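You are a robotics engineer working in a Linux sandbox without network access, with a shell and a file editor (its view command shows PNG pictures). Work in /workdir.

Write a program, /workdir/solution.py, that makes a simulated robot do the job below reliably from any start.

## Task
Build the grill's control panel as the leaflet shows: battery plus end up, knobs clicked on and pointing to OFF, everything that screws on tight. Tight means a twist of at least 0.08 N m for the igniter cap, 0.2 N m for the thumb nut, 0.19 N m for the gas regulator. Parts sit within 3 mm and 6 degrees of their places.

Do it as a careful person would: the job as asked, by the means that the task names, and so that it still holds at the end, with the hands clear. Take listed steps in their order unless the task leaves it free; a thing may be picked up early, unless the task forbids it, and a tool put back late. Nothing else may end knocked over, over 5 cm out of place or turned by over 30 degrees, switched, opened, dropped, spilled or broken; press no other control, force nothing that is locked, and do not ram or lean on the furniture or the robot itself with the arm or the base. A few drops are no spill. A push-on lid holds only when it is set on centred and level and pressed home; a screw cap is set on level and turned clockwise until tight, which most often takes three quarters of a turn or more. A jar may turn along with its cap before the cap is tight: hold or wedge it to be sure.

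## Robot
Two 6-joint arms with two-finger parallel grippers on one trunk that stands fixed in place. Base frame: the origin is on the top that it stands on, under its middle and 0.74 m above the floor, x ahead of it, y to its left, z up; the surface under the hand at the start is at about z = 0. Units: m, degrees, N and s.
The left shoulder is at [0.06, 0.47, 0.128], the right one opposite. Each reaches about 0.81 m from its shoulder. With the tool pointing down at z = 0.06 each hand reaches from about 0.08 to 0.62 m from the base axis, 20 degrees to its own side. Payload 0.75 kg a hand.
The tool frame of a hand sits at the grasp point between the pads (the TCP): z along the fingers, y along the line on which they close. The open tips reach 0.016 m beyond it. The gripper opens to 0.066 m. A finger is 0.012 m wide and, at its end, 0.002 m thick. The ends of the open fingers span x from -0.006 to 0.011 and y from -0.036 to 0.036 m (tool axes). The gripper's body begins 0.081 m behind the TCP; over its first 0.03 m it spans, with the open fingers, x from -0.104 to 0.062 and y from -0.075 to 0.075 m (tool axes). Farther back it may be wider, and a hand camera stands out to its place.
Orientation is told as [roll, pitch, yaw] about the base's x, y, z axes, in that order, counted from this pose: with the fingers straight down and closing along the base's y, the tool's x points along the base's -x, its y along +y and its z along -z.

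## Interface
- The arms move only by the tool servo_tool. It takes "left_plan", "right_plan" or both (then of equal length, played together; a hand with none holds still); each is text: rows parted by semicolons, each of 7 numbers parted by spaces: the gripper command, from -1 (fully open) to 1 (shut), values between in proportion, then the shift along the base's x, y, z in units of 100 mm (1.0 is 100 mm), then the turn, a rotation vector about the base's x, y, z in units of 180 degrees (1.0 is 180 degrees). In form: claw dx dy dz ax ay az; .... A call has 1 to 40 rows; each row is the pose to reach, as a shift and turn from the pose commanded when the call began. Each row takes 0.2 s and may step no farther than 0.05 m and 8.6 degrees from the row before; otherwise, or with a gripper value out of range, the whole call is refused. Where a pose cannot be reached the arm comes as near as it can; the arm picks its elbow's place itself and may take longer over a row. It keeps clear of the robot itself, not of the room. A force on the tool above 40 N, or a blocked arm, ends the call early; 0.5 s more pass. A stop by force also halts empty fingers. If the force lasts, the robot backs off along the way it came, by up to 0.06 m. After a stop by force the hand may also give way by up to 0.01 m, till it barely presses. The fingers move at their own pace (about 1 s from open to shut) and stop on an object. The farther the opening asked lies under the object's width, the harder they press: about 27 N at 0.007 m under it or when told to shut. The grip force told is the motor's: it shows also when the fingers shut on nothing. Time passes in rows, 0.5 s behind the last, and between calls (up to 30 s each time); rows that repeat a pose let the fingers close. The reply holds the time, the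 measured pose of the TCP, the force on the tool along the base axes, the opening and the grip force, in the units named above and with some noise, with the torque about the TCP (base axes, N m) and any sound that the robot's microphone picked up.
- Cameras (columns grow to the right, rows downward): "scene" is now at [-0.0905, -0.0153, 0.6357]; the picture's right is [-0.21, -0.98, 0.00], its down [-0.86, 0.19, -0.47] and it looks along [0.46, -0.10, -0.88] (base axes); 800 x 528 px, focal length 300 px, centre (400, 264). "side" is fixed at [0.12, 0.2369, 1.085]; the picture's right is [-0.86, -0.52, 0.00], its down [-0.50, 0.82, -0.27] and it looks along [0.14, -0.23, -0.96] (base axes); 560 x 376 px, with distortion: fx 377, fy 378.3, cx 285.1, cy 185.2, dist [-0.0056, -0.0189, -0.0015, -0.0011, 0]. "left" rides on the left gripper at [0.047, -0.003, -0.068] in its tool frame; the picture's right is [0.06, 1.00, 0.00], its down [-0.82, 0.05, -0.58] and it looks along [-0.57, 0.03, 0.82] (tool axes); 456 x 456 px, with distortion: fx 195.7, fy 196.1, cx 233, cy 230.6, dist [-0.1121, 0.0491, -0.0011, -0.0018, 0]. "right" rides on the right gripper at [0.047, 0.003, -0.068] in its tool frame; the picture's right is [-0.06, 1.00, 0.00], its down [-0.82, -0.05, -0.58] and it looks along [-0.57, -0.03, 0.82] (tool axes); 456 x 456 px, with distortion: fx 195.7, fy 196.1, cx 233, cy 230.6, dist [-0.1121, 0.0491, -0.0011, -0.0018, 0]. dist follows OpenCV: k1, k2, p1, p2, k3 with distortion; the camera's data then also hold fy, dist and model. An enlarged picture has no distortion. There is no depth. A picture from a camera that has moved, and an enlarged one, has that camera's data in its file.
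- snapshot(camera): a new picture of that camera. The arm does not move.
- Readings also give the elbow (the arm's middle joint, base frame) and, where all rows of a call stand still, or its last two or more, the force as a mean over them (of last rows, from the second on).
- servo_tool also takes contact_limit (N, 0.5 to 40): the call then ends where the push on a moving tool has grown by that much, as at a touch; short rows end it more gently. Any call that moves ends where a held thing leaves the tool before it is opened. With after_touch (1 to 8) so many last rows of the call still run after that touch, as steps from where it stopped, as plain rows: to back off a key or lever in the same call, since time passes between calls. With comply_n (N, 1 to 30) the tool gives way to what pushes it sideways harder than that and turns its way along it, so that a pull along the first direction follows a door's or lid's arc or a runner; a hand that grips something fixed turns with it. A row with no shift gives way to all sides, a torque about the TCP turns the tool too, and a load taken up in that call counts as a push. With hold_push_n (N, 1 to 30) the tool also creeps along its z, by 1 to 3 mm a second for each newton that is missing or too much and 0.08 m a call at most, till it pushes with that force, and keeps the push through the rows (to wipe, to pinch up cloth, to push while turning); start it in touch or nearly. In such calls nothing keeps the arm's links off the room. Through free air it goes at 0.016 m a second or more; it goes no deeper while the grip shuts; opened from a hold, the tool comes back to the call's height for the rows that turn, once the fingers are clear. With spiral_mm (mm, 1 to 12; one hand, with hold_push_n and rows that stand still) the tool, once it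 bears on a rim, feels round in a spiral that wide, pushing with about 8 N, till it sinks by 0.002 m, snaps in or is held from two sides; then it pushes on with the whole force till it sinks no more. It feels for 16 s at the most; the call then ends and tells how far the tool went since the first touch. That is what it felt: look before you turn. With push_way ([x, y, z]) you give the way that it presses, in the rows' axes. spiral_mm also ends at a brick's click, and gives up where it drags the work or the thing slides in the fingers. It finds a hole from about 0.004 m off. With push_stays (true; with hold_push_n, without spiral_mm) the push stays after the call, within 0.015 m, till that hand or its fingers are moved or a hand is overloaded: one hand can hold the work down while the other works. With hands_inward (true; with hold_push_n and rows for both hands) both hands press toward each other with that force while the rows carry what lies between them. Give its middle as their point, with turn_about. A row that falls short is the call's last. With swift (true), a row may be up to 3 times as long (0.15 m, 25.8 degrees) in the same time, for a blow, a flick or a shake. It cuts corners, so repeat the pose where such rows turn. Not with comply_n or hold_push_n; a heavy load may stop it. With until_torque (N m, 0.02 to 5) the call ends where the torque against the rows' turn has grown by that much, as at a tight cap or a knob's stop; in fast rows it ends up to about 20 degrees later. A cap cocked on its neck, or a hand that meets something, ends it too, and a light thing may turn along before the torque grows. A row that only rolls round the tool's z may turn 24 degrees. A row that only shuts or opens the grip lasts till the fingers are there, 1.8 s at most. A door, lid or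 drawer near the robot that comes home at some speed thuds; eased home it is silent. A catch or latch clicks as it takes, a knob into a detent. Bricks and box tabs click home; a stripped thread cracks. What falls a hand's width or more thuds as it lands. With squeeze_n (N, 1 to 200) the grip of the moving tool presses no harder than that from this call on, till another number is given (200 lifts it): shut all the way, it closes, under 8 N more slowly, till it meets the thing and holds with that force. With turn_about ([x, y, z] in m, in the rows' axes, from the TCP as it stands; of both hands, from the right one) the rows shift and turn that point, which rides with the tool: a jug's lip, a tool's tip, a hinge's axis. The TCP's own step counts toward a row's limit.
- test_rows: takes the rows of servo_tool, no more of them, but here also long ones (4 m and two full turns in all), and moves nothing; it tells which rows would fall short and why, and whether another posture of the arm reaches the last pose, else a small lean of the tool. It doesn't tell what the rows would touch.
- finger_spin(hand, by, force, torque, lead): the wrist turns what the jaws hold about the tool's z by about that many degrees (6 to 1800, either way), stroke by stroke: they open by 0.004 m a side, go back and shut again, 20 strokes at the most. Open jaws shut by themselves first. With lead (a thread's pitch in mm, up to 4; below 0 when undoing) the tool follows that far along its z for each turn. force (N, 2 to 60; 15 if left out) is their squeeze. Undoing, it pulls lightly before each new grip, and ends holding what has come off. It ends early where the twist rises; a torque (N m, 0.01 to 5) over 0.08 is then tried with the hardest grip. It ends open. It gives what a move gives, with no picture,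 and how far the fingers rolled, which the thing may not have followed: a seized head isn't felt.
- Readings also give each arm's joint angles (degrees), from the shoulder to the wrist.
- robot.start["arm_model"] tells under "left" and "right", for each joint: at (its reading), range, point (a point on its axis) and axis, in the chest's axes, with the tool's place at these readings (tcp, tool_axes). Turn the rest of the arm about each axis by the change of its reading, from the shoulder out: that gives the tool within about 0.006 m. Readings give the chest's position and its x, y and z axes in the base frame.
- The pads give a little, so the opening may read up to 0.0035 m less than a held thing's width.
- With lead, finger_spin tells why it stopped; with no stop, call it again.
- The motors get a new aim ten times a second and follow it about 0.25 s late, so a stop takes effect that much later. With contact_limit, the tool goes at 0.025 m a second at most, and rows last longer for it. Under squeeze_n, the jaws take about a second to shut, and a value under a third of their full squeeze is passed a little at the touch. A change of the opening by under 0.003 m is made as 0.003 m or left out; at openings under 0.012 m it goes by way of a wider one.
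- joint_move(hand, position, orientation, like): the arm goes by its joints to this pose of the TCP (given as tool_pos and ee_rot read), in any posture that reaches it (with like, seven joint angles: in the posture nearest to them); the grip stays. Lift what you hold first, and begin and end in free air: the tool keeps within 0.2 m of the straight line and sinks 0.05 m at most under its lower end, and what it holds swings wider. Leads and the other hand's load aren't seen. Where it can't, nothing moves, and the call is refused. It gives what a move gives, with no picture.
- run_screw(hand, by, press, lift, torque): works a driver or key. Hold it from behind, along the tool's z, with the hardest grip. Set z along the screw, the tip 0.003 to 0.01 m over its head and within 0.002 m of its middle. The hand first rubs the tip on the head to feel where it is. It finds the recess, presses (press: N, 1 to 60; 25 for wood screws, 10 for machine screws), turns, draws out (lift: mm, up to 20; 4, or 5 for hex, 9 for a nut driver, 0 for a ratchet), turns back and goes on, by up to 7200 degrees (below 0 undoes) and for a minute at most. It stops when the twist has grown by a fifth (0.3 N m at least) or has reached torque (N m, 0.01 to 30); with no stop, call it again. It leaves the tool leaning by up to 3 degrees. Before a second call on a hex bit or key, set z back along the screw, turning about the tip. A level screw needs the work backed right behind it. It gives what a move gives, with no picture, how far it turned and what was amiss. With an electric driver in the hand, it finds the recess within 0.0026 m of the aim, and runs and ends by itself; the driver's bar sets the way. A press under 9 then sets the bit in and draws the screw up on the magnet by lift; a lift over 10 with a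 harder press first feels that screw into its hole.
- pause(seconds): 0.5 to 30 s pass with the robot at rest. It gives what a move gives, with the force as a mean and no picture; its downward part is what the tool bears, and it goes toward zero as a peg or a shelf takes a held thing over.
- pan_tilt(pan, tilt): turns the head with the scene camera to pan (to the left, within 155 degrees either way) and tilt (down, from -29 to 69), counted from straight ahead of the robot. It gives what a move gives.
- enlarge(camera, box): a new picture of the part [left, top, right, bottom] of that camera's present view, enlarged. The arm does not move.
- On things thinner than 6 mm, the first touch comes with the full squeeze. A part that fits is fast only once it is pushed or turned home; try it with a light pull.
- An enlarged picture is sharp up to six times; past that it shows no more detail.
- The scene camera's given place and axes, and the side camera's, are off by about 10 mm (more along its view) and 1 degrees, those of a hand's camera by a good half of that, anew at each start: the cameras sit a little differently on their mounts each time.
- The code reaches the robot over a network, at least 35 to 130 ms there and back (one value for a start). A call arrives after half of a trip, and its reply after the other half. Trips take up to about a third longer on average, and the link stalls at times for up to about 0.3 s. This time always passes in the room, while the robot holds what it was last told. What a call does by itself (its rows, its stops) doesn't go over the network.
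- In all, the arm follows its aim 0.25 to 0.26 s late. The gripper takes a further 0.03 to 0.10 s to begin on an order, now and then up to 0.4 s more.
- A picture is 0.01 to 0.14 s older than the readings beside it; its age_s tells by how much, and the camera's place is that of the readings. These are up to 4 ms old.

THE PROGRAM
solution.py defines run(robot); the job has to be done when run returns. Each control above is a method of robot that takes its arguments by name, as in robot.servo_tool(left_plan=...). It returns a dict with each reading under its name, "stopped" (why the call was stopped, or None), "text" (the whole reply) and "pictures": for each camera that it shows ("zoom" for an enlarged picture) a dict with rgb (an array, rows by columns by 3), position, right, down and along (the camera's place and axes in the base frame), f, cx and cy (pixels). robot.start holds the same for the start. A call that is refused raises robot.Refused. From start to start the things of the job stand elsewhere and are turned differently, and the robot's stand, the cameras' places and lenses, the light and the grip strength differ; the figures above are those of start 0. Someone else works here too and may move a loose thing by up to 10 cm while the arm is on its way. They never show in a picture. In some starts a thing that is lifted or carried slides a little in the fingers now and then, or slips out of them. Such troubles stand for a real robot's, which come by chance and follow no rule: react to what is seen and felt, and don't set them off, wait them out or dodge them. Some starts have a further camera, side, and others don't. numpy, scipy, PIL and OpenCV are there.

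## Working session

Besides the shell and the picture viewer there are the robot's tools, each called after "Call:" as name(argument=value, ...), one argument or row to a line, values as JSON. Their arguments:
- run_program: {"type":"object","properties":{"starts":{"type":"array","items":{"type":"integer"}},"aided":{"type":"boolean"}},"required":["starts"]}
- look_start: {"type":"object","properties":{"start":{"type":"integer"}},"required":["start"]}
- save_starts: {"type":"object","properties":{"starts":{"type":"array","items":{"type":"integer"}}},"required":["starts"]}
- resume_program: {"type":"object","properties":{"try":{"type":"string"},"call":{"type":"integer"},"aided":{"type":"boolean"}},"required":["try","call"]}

Start 0 reads:
time_s: 0.0
left_tool_pos: [0.3488, 0.0522, 0.2214]
left_ee_rot: [0.8, 0.6, -0.4]
left_ft_force: [-0.1, -0.2, 0.1]
left_torque: [-0.05, 0.0, -0.02]
left_width: 0.066
left_finger_force: 0.0
left_joint angles: [55.4, 35.7, 0.0, 38.0, 0.0, 107.3, 54.9]
left_elbow: [0.1869, 0.286, 0.337]
right_tool_pos: [0.3065, -0.2845, 0.3286]
right_ee_rot: [-0.5, 0.6, 0.1]
right_ft_force: [-1.0, -0.1, 0.5]
right_torque: [-0.02, 0.04, 0.04]
right_width: 0.066
right_finger_force: 0.1
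right_joint angles: [37.0, -6.2, 0.0, 77.6, 0.0, 109.4, 36.8]
right_elbow: [0.0808, -0.4543, 0.433]
chest position: [0.0, 0.0, 0.1281]
chest axes: [[1.0, -0.0004, 0.0], [0.0004, 1.0, 0.0], [0.0, 0.0, 1.0]]
head pan, tilt: [-12.4, 62.1]
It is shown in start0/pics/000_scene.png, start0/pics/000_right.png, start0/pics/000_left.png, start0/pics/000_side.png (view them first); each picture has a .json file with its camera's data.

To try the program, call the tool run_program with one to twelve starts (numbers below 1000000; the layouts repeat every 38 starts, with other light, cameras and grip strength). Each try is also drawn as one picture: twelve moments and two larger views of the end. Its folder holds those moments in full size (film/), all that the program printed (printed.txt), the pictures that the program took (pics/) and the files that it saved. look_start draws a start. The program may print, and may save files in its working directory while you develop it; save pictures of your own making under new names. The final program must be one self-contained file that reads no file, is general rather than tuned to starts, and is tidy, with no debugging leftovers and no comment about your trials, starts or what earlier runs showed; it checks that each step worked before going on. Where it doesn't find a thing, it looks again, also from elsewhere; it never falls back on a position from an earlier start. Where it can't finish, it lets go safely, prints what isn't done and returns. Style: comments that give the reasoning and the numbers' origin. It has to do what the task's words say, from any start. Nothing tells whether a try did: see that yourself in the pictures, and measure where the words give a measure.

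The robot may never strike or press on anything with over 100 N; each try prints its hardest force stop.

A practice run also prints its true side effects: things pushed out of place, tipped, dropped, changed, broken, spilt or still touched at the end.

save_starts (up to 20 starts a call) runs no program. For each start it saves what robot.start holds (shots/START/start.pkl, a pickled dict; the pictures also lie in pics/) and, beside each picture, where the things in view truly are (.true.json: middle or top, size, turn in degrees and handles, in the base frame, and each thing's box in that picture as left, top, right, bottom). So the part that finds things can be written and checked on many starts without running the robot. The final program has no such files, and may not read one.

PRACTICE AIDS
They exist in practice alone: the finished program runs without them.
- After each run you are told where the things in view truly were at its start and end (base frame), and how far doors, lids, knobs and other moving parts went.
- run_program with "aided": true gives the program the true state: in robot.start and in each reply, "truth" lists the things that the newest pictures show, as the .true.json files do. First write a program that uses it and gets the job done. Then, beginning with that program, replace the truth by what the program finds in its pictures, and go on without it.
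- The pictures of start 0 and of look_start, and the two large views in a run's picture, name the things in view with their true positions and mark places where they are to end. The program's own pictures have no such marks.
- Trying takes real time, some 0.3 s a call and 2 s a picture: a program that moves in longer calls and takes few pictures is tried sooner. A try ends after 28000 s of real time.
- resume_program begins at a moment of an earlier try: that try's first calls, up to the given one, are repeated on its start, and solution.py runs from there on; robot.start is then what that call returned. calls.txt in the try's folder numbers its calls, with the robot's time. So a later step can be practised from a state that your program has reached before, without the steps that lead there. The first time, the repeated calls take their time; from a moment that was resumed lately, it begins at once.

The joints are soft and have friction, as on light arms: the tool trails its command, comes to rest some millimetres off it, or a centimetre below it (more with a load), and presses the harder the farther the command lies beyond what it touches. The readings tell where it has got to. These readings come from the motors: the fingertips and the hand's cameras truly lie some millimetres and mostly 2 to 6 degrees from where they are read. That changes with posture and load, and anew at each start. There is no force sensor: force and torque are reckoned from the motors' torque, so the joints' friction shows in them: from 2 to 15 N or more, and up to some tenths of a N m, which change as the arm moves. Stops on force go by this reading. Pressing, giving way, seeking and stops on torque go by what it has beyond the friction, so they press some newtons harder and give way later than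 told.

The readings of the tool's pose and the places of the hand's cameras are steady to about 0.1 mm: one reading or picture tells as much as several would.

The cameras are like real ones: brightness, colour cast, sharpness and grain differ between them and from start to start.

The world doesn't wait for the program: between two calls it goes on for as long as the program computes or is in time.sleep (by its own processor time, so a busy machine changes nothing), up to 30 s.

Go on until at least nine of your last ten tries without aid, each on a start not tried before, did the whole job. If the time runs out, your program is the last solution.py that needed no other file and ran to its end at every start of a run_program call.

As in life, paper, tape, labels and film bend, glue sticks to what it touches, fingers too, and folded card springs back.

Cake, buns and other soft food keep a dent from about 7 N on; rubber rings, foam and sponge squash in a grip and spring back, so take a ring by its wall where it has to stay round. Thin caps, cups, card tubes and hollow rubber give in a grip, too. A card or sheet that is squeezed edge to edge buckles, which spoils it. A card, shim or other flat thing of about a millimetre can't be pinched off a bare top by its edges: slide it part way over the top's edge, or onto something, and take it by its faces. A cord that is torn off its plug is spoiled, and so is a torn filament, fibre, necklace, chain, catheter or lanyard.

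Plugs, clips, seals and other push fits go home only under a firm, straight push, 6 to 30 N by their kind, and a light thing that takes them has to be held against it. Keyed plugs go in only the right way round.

```bash
cd /workdir; ls -laR . | head -50; for f in start0/pics/*.json; do echo $f; cat $f; echo; done; nproc; free -g; python3 -c "import cv2, scipy, numpy; print(cv2.__version__, scipy.__version__, numpy.__version__)"; pip list 2>/dev/null
```

```text
.:
total 16
drwxr-xr-x  4 agent agent 4096 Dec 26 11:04 .
drwxr-xr-x 22 root  root  4096 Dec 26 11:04 ..
drwxr-xr-x  2 agent agent 4096 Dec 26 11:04 pics
drwxr-xr-x  3 agent agent 4096 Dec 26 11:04 start0

./pics:
total 8
drwxr-xr-x 2 agent agent 4096 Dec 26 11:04 .
drwxr-xr-x 4 agent agent 4096 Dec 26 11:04 ..

./start0:
total 12
drwxr-xr-x 3 agent agent 4096 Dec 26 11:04 .
drwxr-xr-x 4 agent agent 4096 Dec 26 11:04 ..
drwxr-xr-x 2 agent agent 4096 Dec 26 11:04 pics

./start0/pics:
total 1648
drwxr-xr-x 2 agent agent   4096 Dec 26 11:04 .
drwxr-xr-x 3 agent agent   4096 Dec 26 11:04 ..
-rw-r--r-- 1 agent agent    276 Jan  1  1970 000_left.json
-rw-r--r-- 1 agent agent 257579 Jan  1  1970 000_left.png
-rw-r--r-- 1 agent agent    281 Jan  1  1970 000_right.json
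-rw-r--r-- 1 agent agent 290458 Jan  1  1970 000_right.png
-rw-r--r-- 1 agent agent    200 Jan  1  1970 000_scene.json
-rw-r--r-- 1 agent agent 718261 Jan  1  1970 000_scene.png
-rw-r--r-- 1 agent agent    277 Jan  1  1970 000_side.json
-rw-r--r-- 1 agent agent 391544 Jan  1  1970 000_side.png
start0/pics/000_left.json
{"position": [0.3018, 0.0486, 0.2903], "right": [-0.053, 0.9985, 0.0166], "down": [0.8229, 0.0342, 0.567], "along": [0.5657, 0.0437, -0.8235], "f": 195.7, "cx": 233.0, "cy": 230.6, "fy": 196.1, "dist": [-0.1121, 0.0491, -0.0011, -0.0018, 0], "model": "radial", "age_s": 0.033}
start0/pics/000_right.json
{"position": [0.2601, -0.2808, 0.3963], "right": [0.0574, 0.9983, -0.0081], "down": [0.8229, -0.0427, 0.5666], "along": [0.5653, -0.0392, -0.8239], "f": 195.7, "cx": 233.0, "cy": 230.6, "fy": 196.1, "dist": [-0.1121, 0.0491, -0.0011, -0.0018, 0], "model": "radial", "age_s": 0.049}
start0/pics/000_scene.json
{"position": [-0.0905, -0.0153, 0.6357], "right": [-0.215, -0.9766, 0.0], "down": [-0.8635, 0.1901, -0.4672], "along": [0.4563, -0.1005, -0.8841], "f": 300.0, "cx": 400.0, "cy": 264.0, "age_s": 0.033}
start0/pics/000_side.json
{"position": [0.12, 0.2369, 1.085], "right": [-0.8553, -0.5181, 0.0], "down": [-0.4993, 0.8243, -0.2669], "along": [0.1383, -0.2283, -0.9637], "f": 377.0, "cx": 285.1, "cy": 185.2, "fy": 378.3, "dist": [-0.0056, -0.0189, -0.0015, -0.0011, 0], "model": "radial", "age_s": 0.099}
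2
               total        used        free      shared  buff/cache   available
Mem:               3           0           3           0           0           3
Swap:              0           0           0
4.12.0 1.16.1 2.3.5
```

View /workdir/start0/pics/000_scene.png

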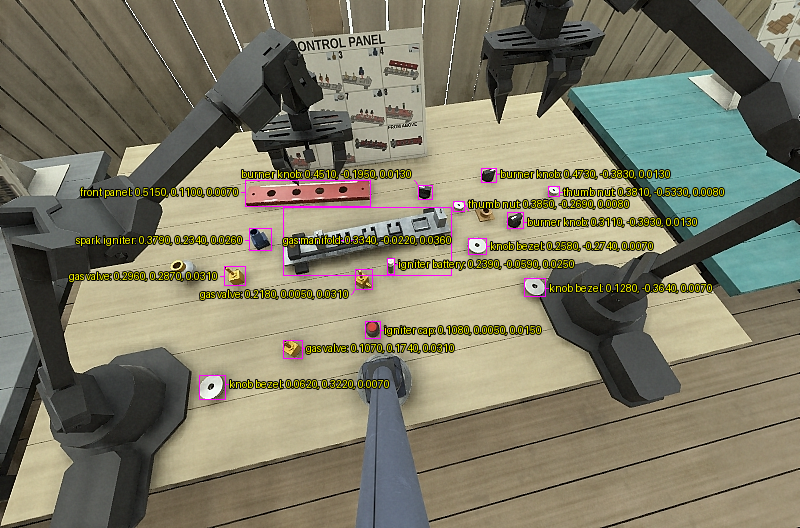

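View /workdir/start0/pics/000_right.png

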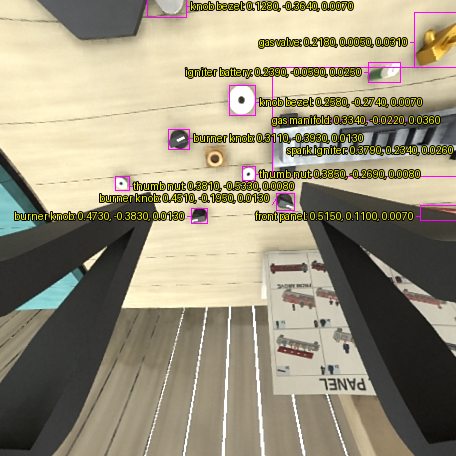

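View /workdir/start0/pics/000_left.png

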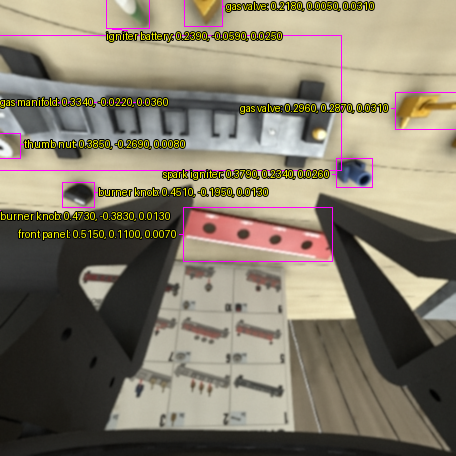

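View /workdir/start0/pics/000_side.png

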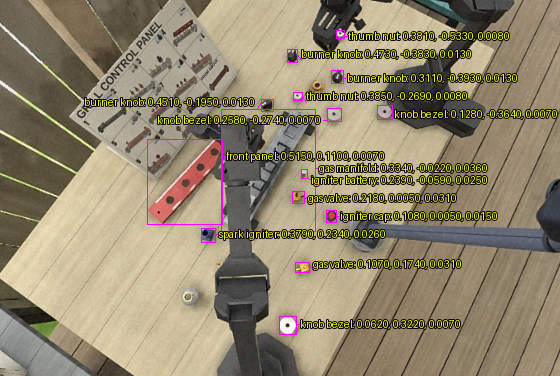

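Call:
save_starts(
  starts=[0,1,2,3,4,5,6,7,8,9,10,11,12,13,14,15,16,17,18,19],
)

```text
shots/0: start.pkl, pics/000_scene.true.json, pics/000_right.true.json, pics/000_left.true.json, pics/000_side.true.json
shots/1: start.pkl, pics/000_scene.true.json, pics/000_right.true.json, pics/000_left.true.json, pics/000_side.true.json
shots/2: start.pkl, pics/000_scene.true.json, pics/000_right.true.json, pics/000_left.true.json, pics/000_side.true.json
shots/3: start.pkl, pics/000_scene.true.json, pics/000_right.true.json, pics/000_left.true.json, pics/000_side.true.json
shots/4: start.pkl, pics/000_scene.true.json, pics/000_right.true.json, pics/000_left.true.json, pics/000_side.true.json
shots/5: start.pkl, pics/000_scene.true.json, pics/000_right.true.json, pics/000_left.true.json, pics/000_side.true.json
shots/6: start.pkl, pics/000_scene.true.json, pics/000_right.true.json, pics/000_left.true.json, pics/000_side.true.json
shots/7: start.pkl, pics/000_scene.true.json, pics/000_right.true.json, pics/000_left.true.json, pics/000_side.true.json
shots/8: start.pkl, pics/000_scene.true.json, pics/000_right.true.json, pics/000_left.true.json, pics/000_side.true.json
shots/9: start.pkl, pics/000_scene.true.json, pics/000_right.true.json, pics/000_left.true.json, pics/000_side.true.json
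shots/10: start.pkl, pics/000_scene.true.json, pics/000_right.true.json, pics/000_left.true.json, pics/000_side.true.json
shots/11: start.pkl, pics/000_scene.true.json, pics/000_right.true.json, pics/000_left.true.json, pics/000_side.true.json
shots/12: start.pkl, pics/000_scene.true.json, pics/000_right.true.json, pics/000_left.true.json, pics/000_side.true.json
shots/13: start.pkl, pics/000_scene.true.json, pics/000_right.true.json, pics/000_left.true.json, pics/000_side.true.json
shots/14: start.pkl, pics/000_scene.true.json, pics/000_right.true.json, pics/000_left.true.json, pics/000_side.true.json
shots/15: start.pkl, pics/000_scene.true.json, pics/000_right.true.json, pics/000_left.true.json, pics/000_side.true.json
shots/16: start.pkl, pics/000_scene.true.json, pics/000_right.true.json, pics/000_left.true.json, pics/000_side.true.json
shots/17: start.pkl, pics/000_scene.true.json, pics/000_right.true.json, pics/000_left.true.json, pics/000_side.true.json
shots/18: start.pkl, pics/000_scene.true.json, pics/000_right.true.json, pics/000_left.true.json, pics/000_side.true.json
shots/19: start.pkl, pics/000_scene.true.json, pics/000_right.true.json, pics/000_left.true.json, pics/000_side.true.json
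```

```bash
cd /workdir; cat > solution.py <<'EOF'
import numpy as np, pickle
from PIL import Image
def run(robot):
    s = robot.start
    print({k:(v if k not in('pictures',) else list(v)) for k,v in s.items()})
    r = robot.servo_tool(left_plan="; ".join(f"-1 {-0.1*i} {0.3*i} {0.1*i} 0 0 0" for i in range(1,11)))
    print(r['text'])
    print({k:(v if k not in('pictures',) else list(v)) for k,v in r.items()})
    r = robot.enlarge(camera="scene", box=[270,20,440,175])
    print(r['text'])
    for box in ([280,40,360,100],[350,40,430,100],[280,90,360,160],[350,90,430,160]):
        r = robot.enlarge(camera="scene", box=box)
    r = robot.enlarge(camera="scene", box=[270,190,460,290])
    r = robot.enlarge(camera="side", box=[70,0,250,180])
    print([a for a in dir(robot) if not a.startswith('_')])
EOF
```

```text
(no output)
```

Call:
run_program(
  starts=[0],
  aided=true,
)

```text
start 0: the program ran to its end; ended at 3 s after 8 calls; force stops 0; side effects: none; picture: runs/002_start0/film.png
truly, at the start (base frame, m): gas manifold middle [0.334, -0.022, 0.036], turned -88.0 degrees; gas valve middle [0.107, 0.174, 0.031], turned -41.0 degrees; knob bezel middle [0.062, 0.322, 0.007], turned -112.0 degrees; gas valve middle [0.218, 0.005, 0.031], turned 135.0 degrees; knob bezel middle [0.258, -0.274, 0.007], turned 110.0 degrees; gas valve middle [0.296, 0.287, 0.031], turned -85.0 degrees; knob bezel middle [0.128, -0.364, 0.007], turned 174.0 degrees; spark igniter middle [0.379, 0.234, 0.026], turned 108.0 degrees; igniter battery middle [0.239, -0.059, 0.025], turned 58.0 degrees; front panel middle [0.515, 0.11, 0.007], turned 82.0 degrees; burner knob middle [0.451, -0.195, 0.013], turned -26.0 degrees; burner knob middle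 [0.473, -0.383, 0.013], turned -172.0 degrees; burner knob middle [0.311, -0.393, 0.013], turned 17.0 degrees; thumb nut middle [0.385, -0.269, 0.008], turned 143.0 degrees; thumb nut middle [0.381, -0.533, 0.008], turned 136.0 degrees; igniter cap middle [0.108, 0.005, 0.015], turned -161.0 degrees
truly, at the end (base frame, m): gas manifold middle [0.334, -0.022, 0.036], turned -88.0 degrees; gas valve middle [0.107, 0.174, 0.031], turned -41.0 degrees; knob bezel middle [0.062, 0.322, 0.007], turned -112.0 degrees; gas valve middle [0.218, 0.005, 0.031], turned 135.0 degrees; knob bezel middle [0.258, -0.274, 0.007], turned 110.0 degrees; gas valve middle [0.296, 0.287, 0.031], turned -85.0 degrees; knob bezel middle [0.128, -0.363, 0.007], turned 174.0 degrees; spark igniter middle [0.379, 0.234, 0.026], turned 108.0 degrees; igniter battery middle [0.239, -0.059, 0.025], turned 58.0 degrees; front panel middle [0.515, 0.11, 0.007], turned 82.0 degrees; burner knob middle [0.451, -0.195, 0.013], turned -26.0 degrees; burner knob middle [0.473, -0.383, 0.013], turned -172.0 degrees; burner knob middle [0.311, -0.393, 0.013], turned 17.0 degrees; thumb nut middle [0.385, -0.269, 0.008], turned 143.0 degrees; thumb nut middle [0.381, -0.533, 0.008], turned 136.0 degrees; igniter cap middle [0.108, 0.005, 0.015], turned -161.0 degrees
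hest position': [0.0, 0.0, 0.1281], 'chest axes': [[1.0, 0.0, 0.0], [0.0, 1.0, 0.0], [0.0, 0.0, 1.0]], 'head pan, tilt': [-12.4, 62.1], 'truth': [{'name': 'gas manifold', 'centre': [0.334, -0.022, 0.036], 'size': [0.4, 0.11, 0.071], 'yaw': -88.0, 'tilt': 0, 'foot_top_z': [0.0, 0.071]}, {'name': 'gas valve', 'centre': [0.107, 0.174, 0.031], 'size': [0.024, 0.036, 0.062], 'yaw': -41.0, 'tilt': 0, 'foot_top_z': [0.0, 0.062]}, {'name': 'knob bezel', 'centre': [0.062, 0.322, 0.007], 'size': [0.043, 0.043, 0.014], 'yaw': -112.0, 'tilt': 0, 'foot_top_z': [0.0, 0.014]}, {'name': 'gas valve', 'centre': [0.218, 0.005, 0.031], 'size': [0.024, 0.036, 0.062], 'yaw': 135.0, 'tilt': 0, 'foot_top_z': [0.0, 0.062]}, {'name': 'knob bezel', 'centre': [0.258, -0.274, 0.007], 'size': [0.043, 0.043, 0.014], 'yaw': 110.0, 'tilt': 0, 'foot_top_z': [0.0, 0.014]}, {'name': 'gas valve', 'centre': [0.296, 0.287, 0.031], 'size': [0.024, 0.036, 0.062], 'yaw': -85.0, 'tilt': 0, 'foot_top_z': [0.0, 0.062]}, {'name': 'knob bezel', 'centre': [0.128, -0.363, 0.007], 'size': [0.043, 0.043, 0.014], 'yaw': 174.0, 'tilt': 0, 'foot_top_z': [0.0, 0.014]}, {'name': 'spark igniter', 'centre': [0.379, 0.234, 0.026], 'size': [0.032, 0.026, 0.052], 'yaw': 108.0, 'tilt': 0, 'foot_top_z': [0.0, 0.052]}, {'name': 'igniter battery', 'centre': [0.239, -0.059, 0.025], 'size': [0.014, 0.014, 0.05], 'yaw': 58.0, 'tilt': 0, 'foot_top_z': [0.0, 0.051]}, {'name': 'front panel', 'centre': [0.515, 0.11, 0.007], 'size': [0.324, 0.058, 0.014], 'yaw': 82.0, 'tilt': 0, 'foot_top_z': [0.0, 0.014]}, {'name': 'burner knob', 'centre': [0.451, -0.195, 0.013], 'size': [0.034, 0.034, 0.026], 'yaw': -26.0, 'tilt': 0, 'foot_top_z': [0.0, 0.026]}, {'name': 'burner knob', 'centre': [0.473, -0.383, 0.013], 'size': [0.034, 0.034, 0.026], 'yaw':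 -172.0, 'tilt': 0, 'foot_top_z': [0.0, 0.026]}, {'name': 'burner knob', 'centre': [0.311, -0.393, 0.013], 'size': [0.034, 0.034, 0.026], 'yaw': 17.0, 'tilt': 0, 'foot_top_z': [0.0, 0.026]}, {'name': 'thumb nut', 'centre': [0.385, -0.269, 0.008], 'size': [0.025, 0.025, 0.015], 'yaw': 143.0, 'tilt': 0, 'foot_top_z': [0.0, 0.015]}, {'name': 'thumb nut', 'centre': [0.381, -0.533, 0.008], 'size': [0.025, 0.025, 0.015], 'yaw': 136.0, 'tilt': 0, 'foot_top_z': [0.0, 0.015]}, {'name': 'igniter cap', 'centre': [0.108, 0.005, 0.015], 'size': [0.029, 0.029, 0.029], 'yaw': -161.0, 'tilt': 0, 'foot_top_z': [0.0, 0.029]}], 'pictures': []}
3.41 times; it has an f, cx and cy of its own
['Refused', 'start']
```

```bash
cd /workdir; ls -R runs | head -60; cat runs/002_start0/printed.txt | cut -c1-6000; cat runs/002_start0/calls.txt; cat shots/0/pics/000_scene.true.json
```

```text
runs:
002_start0

runs/002_start0:
calls.txt
film
film.png
pics
printed.txt
solution.py

runs/002_start0/film:
00_0s.png
01_0s.png
02_0s.png
03_0s.png
04_0s.png
05_0s.png
06_3s.png
07_3s.png
08_3s.png
09_3s.png
10_3s.png
11_3s.png

runs/002_start0/pics:
000_left.json
000_left.png
000_right.json
000_right.png
000_scene.json
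000_scene.png
000_side.json
000_side.png
002_zoom.json
002_zoom.png
003_zoom.json
003_zoom.png
004_zoom.json
004_zoom.png
005_zoom.json
005_zoom.png
006_zoom.json
006_zoom.png
007_zoom.json
007_zoom.png
008_zoom.json
008_zoom.png
{'stopped': None, 'text': 'time_s: 0.0\nleft_tool_pos: [0.3488, 0.0522, 0.2214]\nleft_ee_rot: [0.8, 0.6, -0.4]\nleft_ft_force: [-0.1, -0.2, 0.1]\nleft_torque: [-0.05, 0.0, -0.02]\nleft_width: 0.066\nleft_finger_force: 0.0\nleft_joint angles: [55.4, 35.7, 0.0, 38.0, 0.0, 107.3, 54.9]\nleft_elbow: [0.1869, 0.286, 0.337]\nright_tool_pos: [0.3065, -0.2845, 0.3286]\nright_ee_rot: [-0.5, 0.6, 0.1]\nright_ft_force: [-1.0, -0.1, 0.5]\nright_torque: [-0.02, 0.04, 0.04]\nright_width: 0.066\nright_finger_force: 0.1\nright_joint angles: [37.0, -6.2, 0.0, 77.6, 0.0, 109.4, 36.8]\nright_elbow: [0.0808, -0.4543, 0.433]\nchest position: [0.0, 0.0, 0.1281]\nchest axes: [[1.0, -0.0004, 0.0], [0.0004, 1.0, 0.0], [0.0, 0.0, 1.0]]\nhead pan, tilt: [-12.4, 62.1]', 'time_s': 0.0, 'left_tool_pos': [0.3488, 0.0522, 0.2214], 'left_ee_rot': [0.8, 0.6, -0.4], 'left_ft_force': [-0.1, -0.2, 0.1], 'left_torque': [-0.05, 0.0, -0.02], 'left_width': 0.066, 'left_finger_force': 0.0, 'left_joint angles': [55.4, 35.7, 0.0, 38.0, 0.0, 107.3, 54.9], 'left_elbow': [0.1869, 0.286, 0.337], 'right_tool_pos': [0.3065, -0.2845, 0.3286], 'right_ee_rot': [-0.5, 0.6, 0.1], 'right_ft_force': [-1.0, -0.1, 0.5], 'right_torque': [-0.02, 0.04, 0.04], 'right_width': 0.066, 'right_finger_force': 0.1, 'right_joint angles': [37.0, -6.2, 0.0, 77.6, 0.0, 109.4, 36.8], 'right_elbow': [0.0808, -0.4543, 0.433], 'chest position': [0.0, 0.0, 0.1281], 'chest axes': [[1.0, -0.0004, 0.0], [0.0004, 1.0, 0.0], [0.0, 0.0, 1.0]], 'head pan, tilt': [-12.4, 62.1], 'truth': [{'name': 'gas manifold', 'centre': [0.334,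 -0.022, 0.036], 'size': [0.4, 0.11, 0.071], 'yaw': -88.0, 'tilt': 0, 'foot_top_z': [0.0, 0.071]}, {'name': 'gas valve', 'centre': [0.107, 0.174, 0.031], 'size': [0.024, 0.036, 0.062], 'yaw': -41.0, 'tilt': 0, 'foot_top_z': [0.0, 0.062]}, {'name': 'knob bezel', 'centre': [0.062, 0.322, 0.007], 'size': [0.043, 0.043, 0.014], 'yaw': -112.0, 'tilt': 0, 'foot_top_z': [0.0, 0.014]}, {'name': 'gas valve', 'centre': [0.218, 0.005, 0.031], 'size': [0.024, 0.036, 0.062], 'yaw': 135.0, 'tilt': 0, 'foot_top_z': [0.0, 0.062]}, {'name': 'knob bezel', 'centre': [0.258, -0.274, 0.007], 'size': [0.043, 0.043, 0.014], 'yaw': 110.0, 'tilt': 0, 'foot_top_z': [0.0, 0.014]}, {'name': 'gas valve', 'centre': [0.296, 0.287, 0.031], 'size': [0.024, 0.036, 0.062], 'yaw': -85.0, 'tilt': 0, 'foot_top_z': [0.0, 0.062]}, {'name': 'knob bezel', 'centre': [0.128, -0.364, 0.007], 'size': [0.043, 0.043, 0.014], 'yaw': 174.0, 'tilt': 0, 'foot_top_z': [0.0, 0.014]}, {'name': 'spark igniter', 'centre': [0.379, 0.234, 0.026], 'size': [0.032, 0.026, 0.052], 'yaw': 108.0, 'tilt': 0, 'foot_top_z': [0.0, 0.052]}, {'name': 'igniter battery', 'centre': [0.239, -0.059, 0.025], 'size': [0.014, 0.014, 0.05], 'yaw': 58.0, 'tilt': 0, 'foot_top_z': [0.0, 0.051]}, {'name': 'front panel', 'centre': [0.515, 0.11, 0.007], 'size': [0.324, 0.058, 0.014], 'yaw': 82.0, 'tilt': 0, 'foot_top_z': [0.0, 0.014]}, {'name': 'burner knob', 'centre': [0.451, -0.195, 0.013], 'size': [0.034, 0.034, 0.026], 'yaw': -26.0, 'tilt': 0, 'foot_top_z': [0.0, 0.026]}, {'name': 'burner knob', 'centre': [0.473, -0.383, 0.013], 'size': [0.034, 0.034, 0.026], 'yaw': -172.0, 'tilt': 0, 'foot_top_z': [0.0, 0.026]}, {'name': 'burner knob', 'centre': [0.311, -0.393, 0.013], 'size': [0.034, 0.034, 0.026], 'yaw': 17.0, 'tilt': 0, 'foot_top_z': [0.0, 0.026]},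 {'name': 'thumb nut', 'centre': [0.385, -0.269, 0.008], 'size': [0.025, 0.025, 0.015], 'yaw': 143.0, 'tilt': 0, 'foot_top_z': [0.0, 0.015]}, {'name': 'thumb nut', 'centre': [0.381, -0.533, 0.008], 'size': [0.025, 0.025, 0.015], 'yaw': 136.0, 'tilt': 0, 'foot_top_z': [0.0, 0.015]}, {'name': 'igniter cap', 'centre': [0.108, 0.005, 0.015], 'size': [0.029, 0.029, 0.029], 'yaw': -161.0, 'tilt': 0, 'foot_top_z': [0.0, 0.029]}], 'pictures': ['scene', 'right', 'left', 'side'], 'arm_model': {'left': {'at': [55.35, 35.69, 0.0, 38.03, 0.02, 107.31, 54.94], 'range': [[-175.0, 175.0], [-104.0, 70.0], [0.0, 0.0], [2.0, 178.0], [-175.0, 175.0], [-105.0, 126.0], [-175.0, 175.0]], 'point': [[0.06, 0.47, -0.048], [0.06, 0.47, 0.0], [0.06, 0.47, 0.0], [0.187, 0.2862, 0.209], [0.2961, 0.1283, 0.265], [0.3507, 0.0494, 0.2931], [0.3496, 0.0509, 0.1884]], 'axis': [[0.0, 0.0, -1.0], [0.8226, 0.5686, 0.0], [0.0, 0.0, 0.0], [0.8226, 0.5686, 0.0], [-0.5457, 0.7896, -0.2804], [0.8227, 0.5685, -0.0003], [0.0105, -0.0146, 0.9998]], 'slides': [False, False, False, False, False, False, False], 'tcp': [0.3487, 0.0523, 0.0934], 'tool_axes': [[-0.9999, 0.0064, 0.0098], [0.0066, 0.9999, 0.0145], [-0.0097, 0.0146, -0.9998]]}, 'right': {'at': [36.99, -6.17, 0.0, 77.58, -0.04, 109.39, 36.79], 'range': [[-175.0, 175.0], [-104.0, 70.0], [0.0, 0.0], [2.0, 178.0], [-175.0, 175.0], [-105.0, 126.0], [-175.0, 175.0]], 'point': [[0.06, -0.47, -0.048], [0.06, -0.47, 0.0], [0.06, -0.47, 0.0], [0.0816, -0.4538, 0.3047], [0.233, -0.3397, 0.3685], [0.3087, -0.2827, 0.4003], [0.3075, -0.2836, 0.2956]], 'axis': [[0.0, 0.0, 1.0], [-0.6017, 0.7987, 0.0], [0.0, 0.0, 0.0], [-0.6017, 0.7987, 0.0], [0.7571, 0.5703, 0.3188], [-0.6015, 0.7989, -0.0006], [-0.0108, -0.0089, -0.9999]], 'slides': [False, False, False, False, False, False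, False], 'tcp': [0.3066, -0.2845, 0.2006], 'tool_axes': [[-0.9999, -0.0024, 0.01], [-0.0025, 1.0, -0.0089], [-0.01, -0.0089, -0.9999]]}}}
time_s: 2.6
left_tool_pos: [0.2512, 0.3502, 0.3286]
left_ee_rot: [0.0, 0.2, -0.3]
left_ft_force: [3.3, -2.6, 3.8]
left_torque: [-0.05, -0.17, 0.04]
left_width: 0.066
left_finger_force: 0.0
left_joint angles: [32.0, -21.9, 0.0, 92.5, 0.1, 109.6, 31.7]
left_elbow: [0.0121, 0.5001, 0.4291]
right_tool_pos: [0.3065, -0.2844, 0.3285]
right_ee_rot: [-0.5, 0.6, 0.1]
right_ft_force: [1.3, 0.9, 1.5]
right_torque: [0.07, -0.04, 0.0]
right_width: 0.066
right_finger_force: 0.1
right_joint angles: [37.0, -6.2, 0.0, 77.6, 0.0, 109.4, 36.8]
right_elbow: [0.0821, -0.454, 0.433]
left joints allow a turn about the tool's z of: [200.0, -140.0]
chest position: [0.0, 0.0, 0.1281]
chest axes: [[1.0, 0.0, 0.0], [0.0, 1.0, 0.0], [0.0, 0.0, 1.0]]
head pan, tilt: [-12.4, 62.1]
{'stopped': None, 'text': "time_s: 2.6\nleft_tool_pos: [0.2512, 0.3502, 0.3286]\nleft_ee_rot: [0.0, 0.2, -0.3]\nleft_ft_force: [3.3, -2.6, 3.8]\nleft_torque: [-0.05, -0.17, 0.04]\nleft_width: 0.066\nleft_finger_force: 0.0\nleft_joint angles: [32.0, -21.9, 0.0, 92.5, 0.1, 109.6, 31.7]\nleft_elbow: [0.0121, 0.5001, 0.4291]\nright_tool_pos: [0.3065, -0.2844, 0.3285]\nright_ee_rot: [-0.5, 0.6, 0.1]\nright_ft_force: [1.3, 0.9, 1.5]\nright_torque: [0.07, -0.04, 0.0]\nright_width: 0.066\nright_finger_force: 0.1\nright_joint angles: [37.0, -6.2, 0.0, 77.6, 0.0, 109.4, 36.8]\nright_elbow: [0.0821, -0.454, 0.433]\nleft joints allow a turn about the tool's z of: [200.0, -140.0]\nchest position: [0.0, 0.0, 0.1281]\nchest axes: [[1.0, 0.0, 0.0], [0.0, 1.0, 0.0], [0.0, 0.0, 1.0]]\nhead pan, tilt: [-12.4, 62.1]", 'time_s': 2.6, 'left_tool_pos': [0.2512, 0.3502, 0.3286], 'left_ee_rot': [0.0, 0.2, -0.3],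 'left_ft_force': [3.3, -2.6, 3.8], 'left_torque': [-0.05, -0.17, 0.04], 'left_width': 0.066, 'left_finger_force': 0.0, 'left_joint angles': [32.0, -21.9, 0.0, 92.5, 0.1, 109.6, 31.7], 'left_elbow': [0.0121, 0.5001, 0.4291], 'right_tool_pos': [0.3065, -0.2844, 0.3285], 'right_ee_rot': [-0.5, 0.6, 0.1], 'right_ft_force': [1.3, 0.9, 1.5], 'right_torque': [0.07, -0.04, 0.0], 'right_width': 0.066, 'right_finger_force': 0.1, 'right_joint angles': [37.0, -6.2, 0.0, 77.6, 0.0, 109.4, 36.8], 'right_elbow': [0.0821, -0.454, 0.433], "left joints allow a turn about the tool's z of": [200.0, -140.0], 'chest position': [0.0, 0.0, 0.1281], 'chest axes': [[1.0, 0.0, 0.0], [0.0, 1.0, 0.0], [0.0, 0.0, 1.0]], 'head pan, tilt': [-12.4, 62.1], 'truth': [{'name': 'gas manifold', 'centre': [0.334, -0.022, 0.036], 'size': [0.4, 0.11, 0.071], 'yaw': -88.0, 'tilt': 0, 'foot_top_z': [0.0, 0.071]}, {'name': 'gas valve', 'centre': [0.107, 0.174, 0.031], 'size': [0.024, 0.036, 0.062], 'yaw': -41.0, 'tilt': 0, 'foot_top_z': [0.0, 0.062]}, {'name': 'knob bezel', 'centre': [0.062, 0.322, 0.007], 'size': [0.043, 0.043, 0.014], 'yaw': -112.0, 'tilt': 0, 'foot_top_z': [0.0, 0.014]}, {'name': 'gas valve', 'centre': [0.218, 0.005, 0.031], 'size': [0.024, 0.036, 0.062], 'yaw': 135.0, 'tilt': 0, 'foot_top_z': [0.0, 0.062]}, {'name': 'knob bezel', 'centre': [0.258, -0.274, 0.007], 'size': [0.043, 0.043, 0.014], 'yaw': 110.0, 'tilt': 0, 'foot_top_z': [0.0, 0.014]}, {'name': 'gas valve', 'centre': [0.296, 0.287, 0.031], 'size': [0.024, 0.036, 0.062], 'yaw': -85.0, 'tilt': 0, 'foot_top_z': [0.0, 0.062]}, {'name': 'knob bezel', 'centre': [0.128, -0.363, 0.007], 'size': [0.043, 0.043, 0.014], 'yaw': 174.0, 'tilt': 0, 'foot_top_z': [0.0, 0.014]}, {'name': 'spark igniter', 'centre': [0.379, 0.234, 0.026], 'size': [0.032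, 0.026, 0.052], 'yaw': 108.0, 'tilt': 0, 'foot_top_z': [0.0, 0.052]}, {'name': 'igniter battery', 'centre': [0.239, -0.059, 0.025], 'size': [0.014, 0.014, 0.05], 'yaw': 58.0, 'tilt': 0, 'foot_top_z': [0.0, 0.051]}, {'name': 'front panel', 'centre': [0.515, 0.11, 0.007], 'size': [0.324, 0.058, 0.014], 'yaw': 82.0, 'tilt': 0, 'foot_top_z': [0.0, 0.014]}, {'name': 'burner knob', 'centre': [0.451, -0.195, 0.013], 'size': [0.034, 0.034, 0.026], 'yaw': -26.0, 'tilt': 0, 'foot_top_z': [0.0, 0.026]}, {'name': 'burner knob', 'centre': [0.473, -0.383, 0.013], 'size': [0.034, 0.034, 0.026], 'yaw': -172.0, 'tilt': 0, 'foot_top_z': [0.0, 0.026]}, {'name': 'burner knob', 'centre': [0.311, -0.393, 0.013], 'size': [0.034, 0.034, 0.026], 'yaw': 17.0, 'tilt': 0, 'foot_top_z': [0.0, 0.026]}, {'name': 'thumb nut', 'centre': [0.385, -0.269, 0.008], 'size': [0.025, 0.025, 0.015], 'yaw': 143.0, 'tilt': 0, 'foot_top_z': [0.0, 0.015]}, {'name': 'thumb nut', 'centre': [0.381, -0.533, 0.008], 'size': [0.025, 0.025, 0.015], 'yaw': 136.0, 'tilt': 0, 'foot_top_z': [0.0, 0.015]}, {'name': 'igniter cap', 'centre': [0.108, 0.005, 0.015], 'size': [0.029, 0.029, 0.029], 'yaw': -161.0, 'tilt': 0, 'foot_top_z': [0.0, 0.029]}], 'pictures': []}
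3.41 times; it has an f, cx and cy of its own
['Refused', 'start']
1 2.6 s servo_tool
2 2.7 s enlarge
3 2.8 s enlarge
4 2.9 s enlarge
5 3.0 s enlarge
6 3.2 s enlarge
7 3.3 s enlarge
8 3.4 s enlarge
{"time_s": 0.0, "things": [{"name": "gas manifold", "centre": [0.334, -0.022, 0.036], "size": [0.4, 0.11, 0.071], "yaw": -88.0, "tilt": 0, "foot_top_z": [0.0, 0.071], "box": [283, 207, 451, 275]}, {"name": "gas valve", "centre": [0.107, 0.174, 0.031], "size": [0.024, 0.036, 0.062], "yaw": -41.0, "tilt": 0, "foot_top_z": [0.0, 0.062], "box": [283, 340, 302, 358]}, {"name": "knob bezel", "centre": [0.062, 0.322, 0.007], "size": [0.043, 0.043, 0.014], "yaw": -112.0, "tilt": 0, "foot_top_z": [0.0, 0.014], "box": [199, 375, 225, 399]}, {"name": "gas valve", "centre": [0.218, 0.005, 0.031], "size": [0.024, 0.036, 0.062], "yaw": 135.0, "tilt": 0, "foot_top_z": [0.0, 0.062], "box": [355, 269, 372, 289]}, {"name": "knob bezel", "centre": [0.258, -0.274, 0.007], "size": [0.043, 0.043, 0.014], "yaw": 110.0, "tilt": 0, "foot_top_z": [0.0, 0.014], "box": [468, 238, 486, 254]}, {"name": "gas valve", "centre": [0.296, 0.287, 0.031], "size": [0.024, 0.036, 0.062], "yaw": -85.0, "tilt": 0, "foot_top_z": [0.0, 0.062], "box": [224, 266, 245, 285]}, {"name": "knob bezel", "centre": [0.128, -0.364, 0.007], "size": [0.043, 0.043, 0.014], "yaw": 174.0, "tilt": 0, "foot_top_z": [0.0, 0.014], "box": [524, 278, 545, 296]}, {"name": "spark igniter", "centre": [0.379, 0.234, 0.026], "size": [0.032, 0.026, 0.052], "yaw": 108.0, "tilt": 0, "foot_top_z": [0.0, 0.052], "box": [249, 228, 271, 250]}, {"name": "igniter battery", "centre": [0.239, -0.059, 0.025], "size": [0.014, 0.014, 0.05], "yaw": 58.0, "tilt": 0, "foot_top_z": [0.0, 0.051], "box": [387, 258, 394, 274]}, {"name": "front panel", "centre": [0.515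, 0.11, 0.007], "size": [0.324, 0.058, 0.014], "yaw": 82.0, "tilt": 0, "foot_top_z": [0.0, 0.014], "box": [245, 180, 370, 206]}, {"name": "burner knob", "centre": [0.451, -0.195, 0.013], "size": [0.034, 0.034, 0.026], "yaw": -26.0, "tilt": 0, "foot_top_z": [0.0, 0.026], "box": [418, 185, 432, 199]}, {"name": "burner knob", "centre": [0.473, -0.383, 0.013], "size": [0.034, 0.034, 0.026], "yaw": -172.0, "tilt": 0, "foot_top_z": [0.0, 0.026], "box": [481, 168, 496, 182]}, {"name": "burner knob", "centre": [0.311, -0.393, 0.013], "size": [0.034, 0.034, 0.026], "yaw": 17.0, "tilt": 0, "foot_top_z": [0.0, 0.026], "box": [507, 212, 523, 228]}, {"name": "thumb nut", "centre": [0.385, -0.269, 0.008], "size": [0.025, 0.025, 0.015], "yaw": 143.0, "tilt": 0, "foot_top_z": [0.0, 0.015], "box": [453, 201, 464, 211]}, {"name": "thumb nut", "centre": [0.381, -0.533, 0.008], "size": [0.025, 0.025, 0.015], "yaw": 136.0, "tilt": 0, "foot_top_z": [0.0, 0.015], "box": [548, 186, 559, 196]}, {"name": "igniter cap", "centre": [0.108, 0.005, 0.015], "size": [0.029, 0.029, 0.029], "yaw": -161.0, "tilt": 0, "foot_top_z": [0.0, 0.029], "box": [365, 321, 380, 338]}]}
```

View /workdir/runs/002_start0/pics/002_zoom.png

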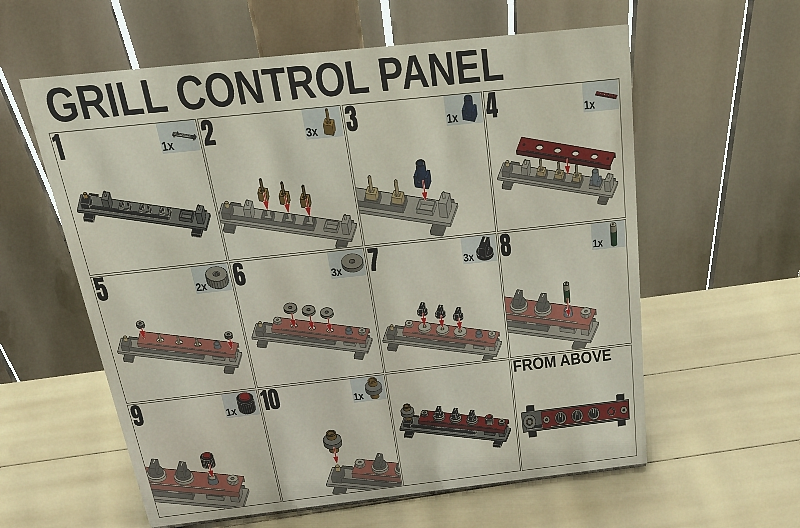

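View /workdir/runs/002_start0/pics/007_zoom.png

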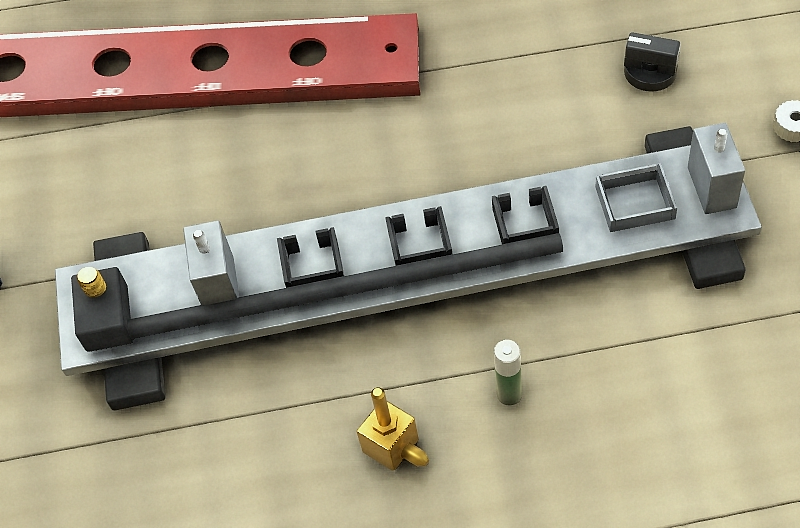

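View /workdir/runs/002_start0/film.png

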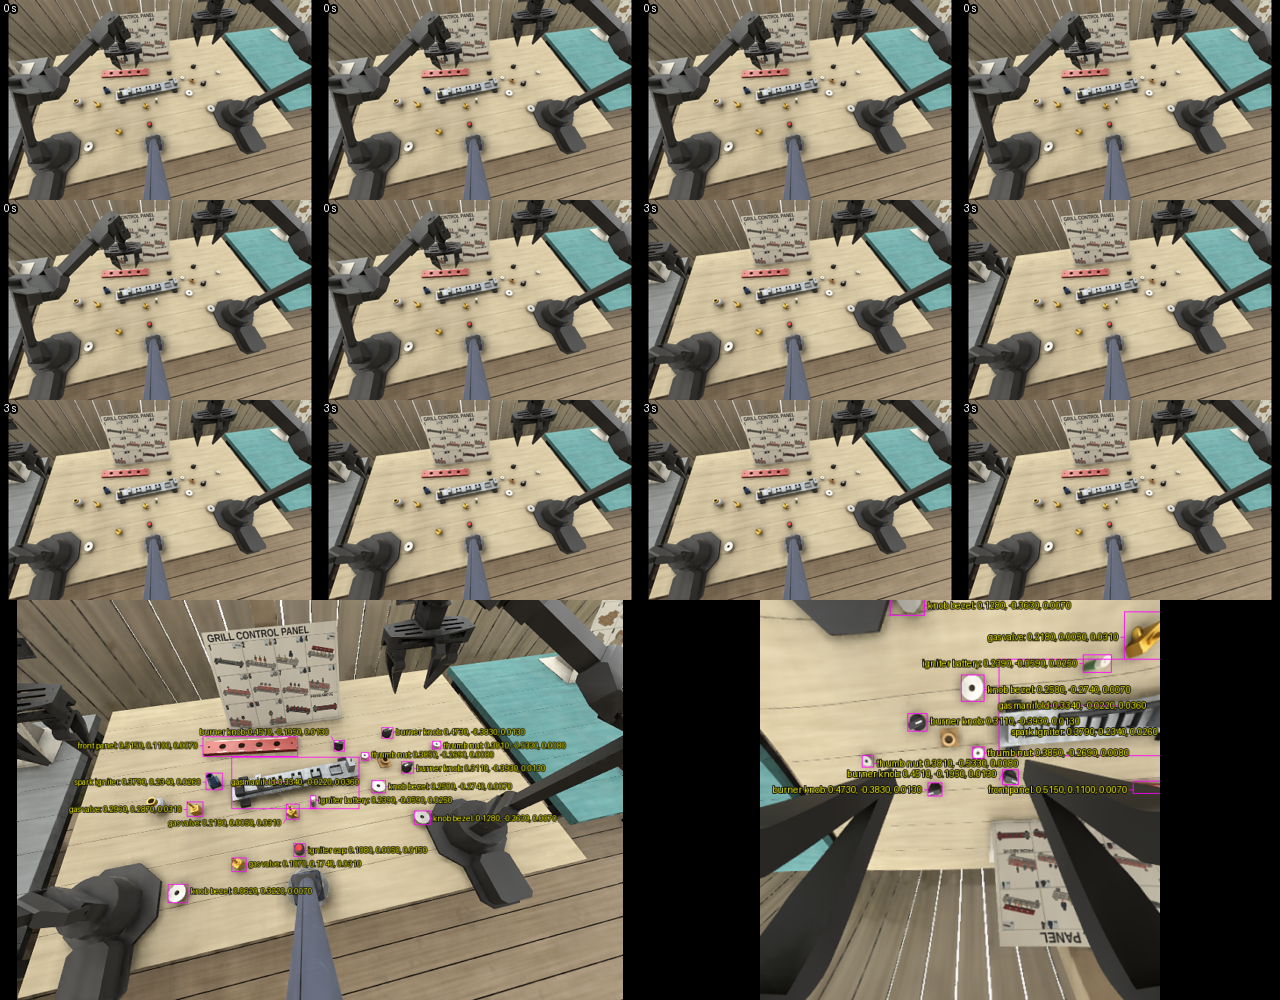

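View /workdir/runs/002_start0/pics/003_zoom.png

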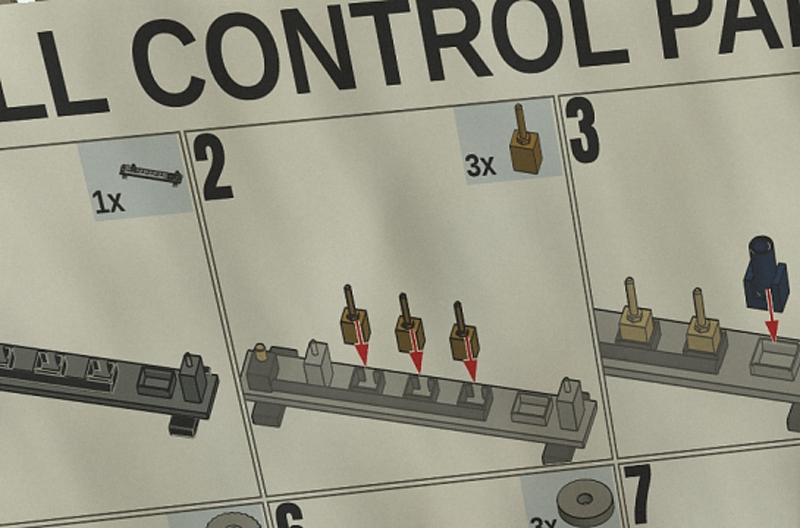

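View /workdir/runs/002_start0/pics/004_zoom.png

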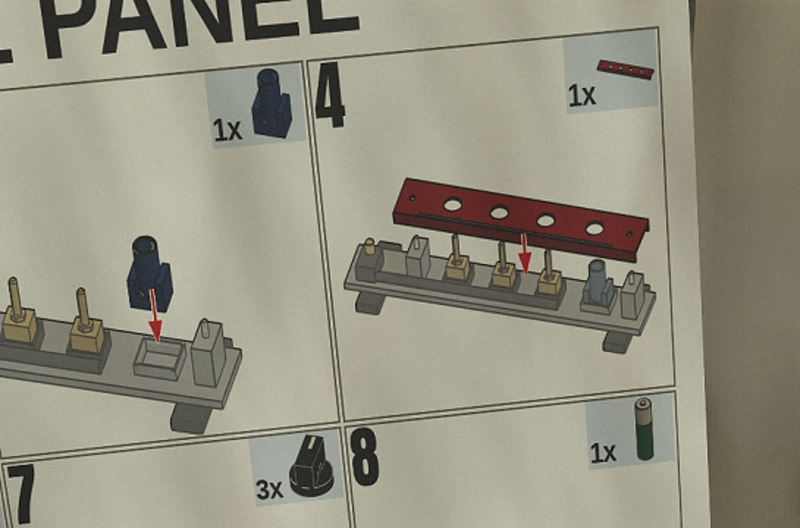

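View /workdir/runs/002_start0/pics/005_zoom.png

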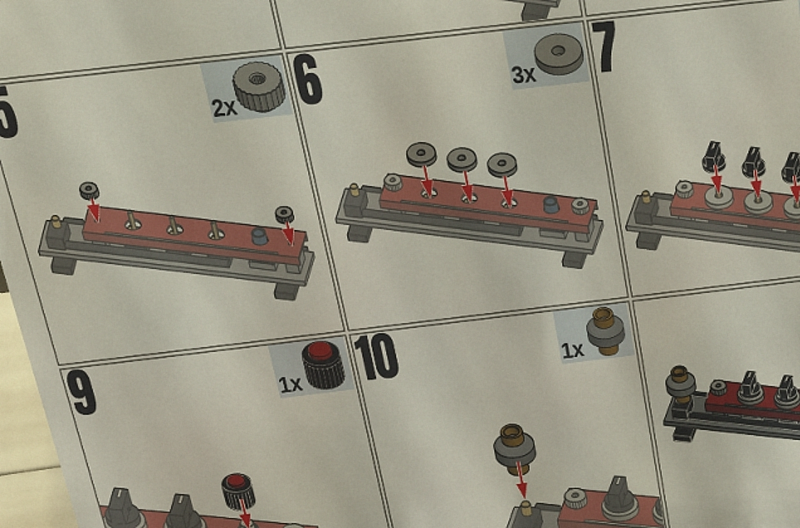

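View /workdir/runs/002_start0/pics/006_zoom.png

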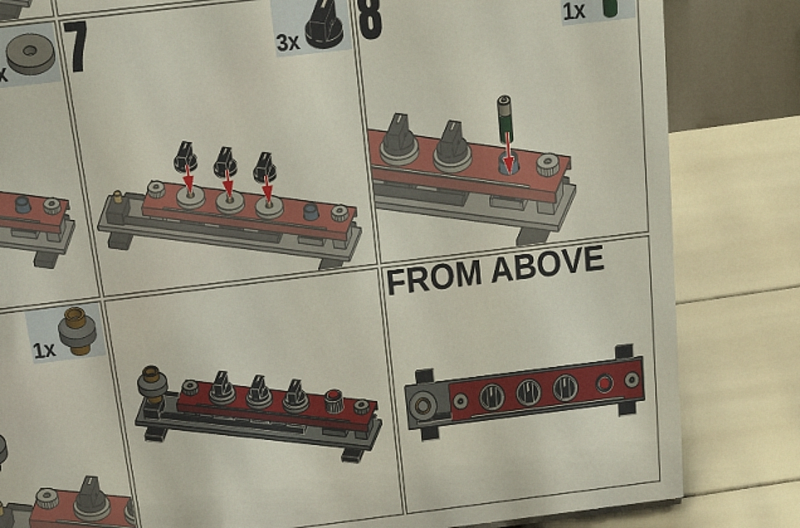

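Call:
save_starts(
  starts=[38,39,40,41,42,43,44,45,46,47,48,49,50,51,52,53,54,55,56,57],
)

```text
shots/38: start.pkl, pics/000_scene.true.json, pics/000_right.true.json, pics/000_left.true.json, pics/000_side.true.json
shots/39: start.pkl, pics/000_scene.true.json, pics/000_right.true.json, pics/000_left.true.json, pics/000_side.true.json
shots/40: start.pkl, pics/000_scene.true.json, pics/000_right.true.json, pics/000_left.true.json, pics/000_side.true.json
shots/41: start.pkl, pics/000_scene.true.json, pics/000_right.true.json, pics/000_left.true.json, pics/000_side.true.json
shots/42: start.pkl, pics/000_scene.true.json, pics/000_right.true.json, pics/000_left.true.json, pics/000_side.true.json
shots/43: start.pkl, pics/000_scene.true.json, pics/000_right.true.json, pics/000_left.true.json, pics/000_side.true.json
shots/44: start.pkl, pics/000_scene.true.json, pics/000_right.true.json, pics/000_left.true.json, pics/000_side.true.json
shots/45: start.pkl, pics/000_scene.true.json, pics/000_right.true.json, pics/000_left.true.json, pics/000_side.true.json
shots/46: start.pkl, pics/000_scene.true.json, pics/000_right.true.json, pics/000_left.true.json, pics/000_side.true.json
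shots/47: start.pkl, pics/000_scene.true.json, pics/000_right.true.json, pics/000_left.true.json, pics/000_side.true.json
shots/48: start.pkl, pics/000_scene.true.json, pics/000_right.true.json, pics/000_left.true.json, pics/000_side.true.json
shots/49: start.pkl, pics/000_scene.true.json, pics/000_right.true.json, pics/000_left.true.json, pics/000_side.true.json
shots/50: start.pkl, pics/000_scene.true.json, pics/000_right.true.json, pics/000_left.true.json, pics/000_side.true.json
shots/51: start.pkl, pics/000_scene.true.json, pics/000_right.true.json, pics/000_left.true.json, pics/000_side.true.json
shots/52: start.pkl, pics/000_scene.true.json, pics/000_right.true.json, pics/000_left.true.json, pics/000_side.true.json
shots/53: start.pkl, pics/000_scene.true.json, pics/000_right.true.json, pics/000_left.true.json, pics/000_side.true.json
shots/54: start.pkl, pics/000_scene.true.json, pics/000_right.true.json, pics/000_left.true.json, pics/000_side.true.json
shots/55: start.pkl, pics/000_scene.true.json, pics/000_right.true.json, pics/000_left.true.json, pics/000_side.true.json
shots/56: start.pkl, pics/000_scene.true.json, pics/000_right.true.json, pics/000_left.true.json, pics/000_side.true.json
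shots/57: start.pkl, pics/000_scene.true.json, pics/000_right.true.json, pics/000_left.true.json, pics/000_side.true.json
```

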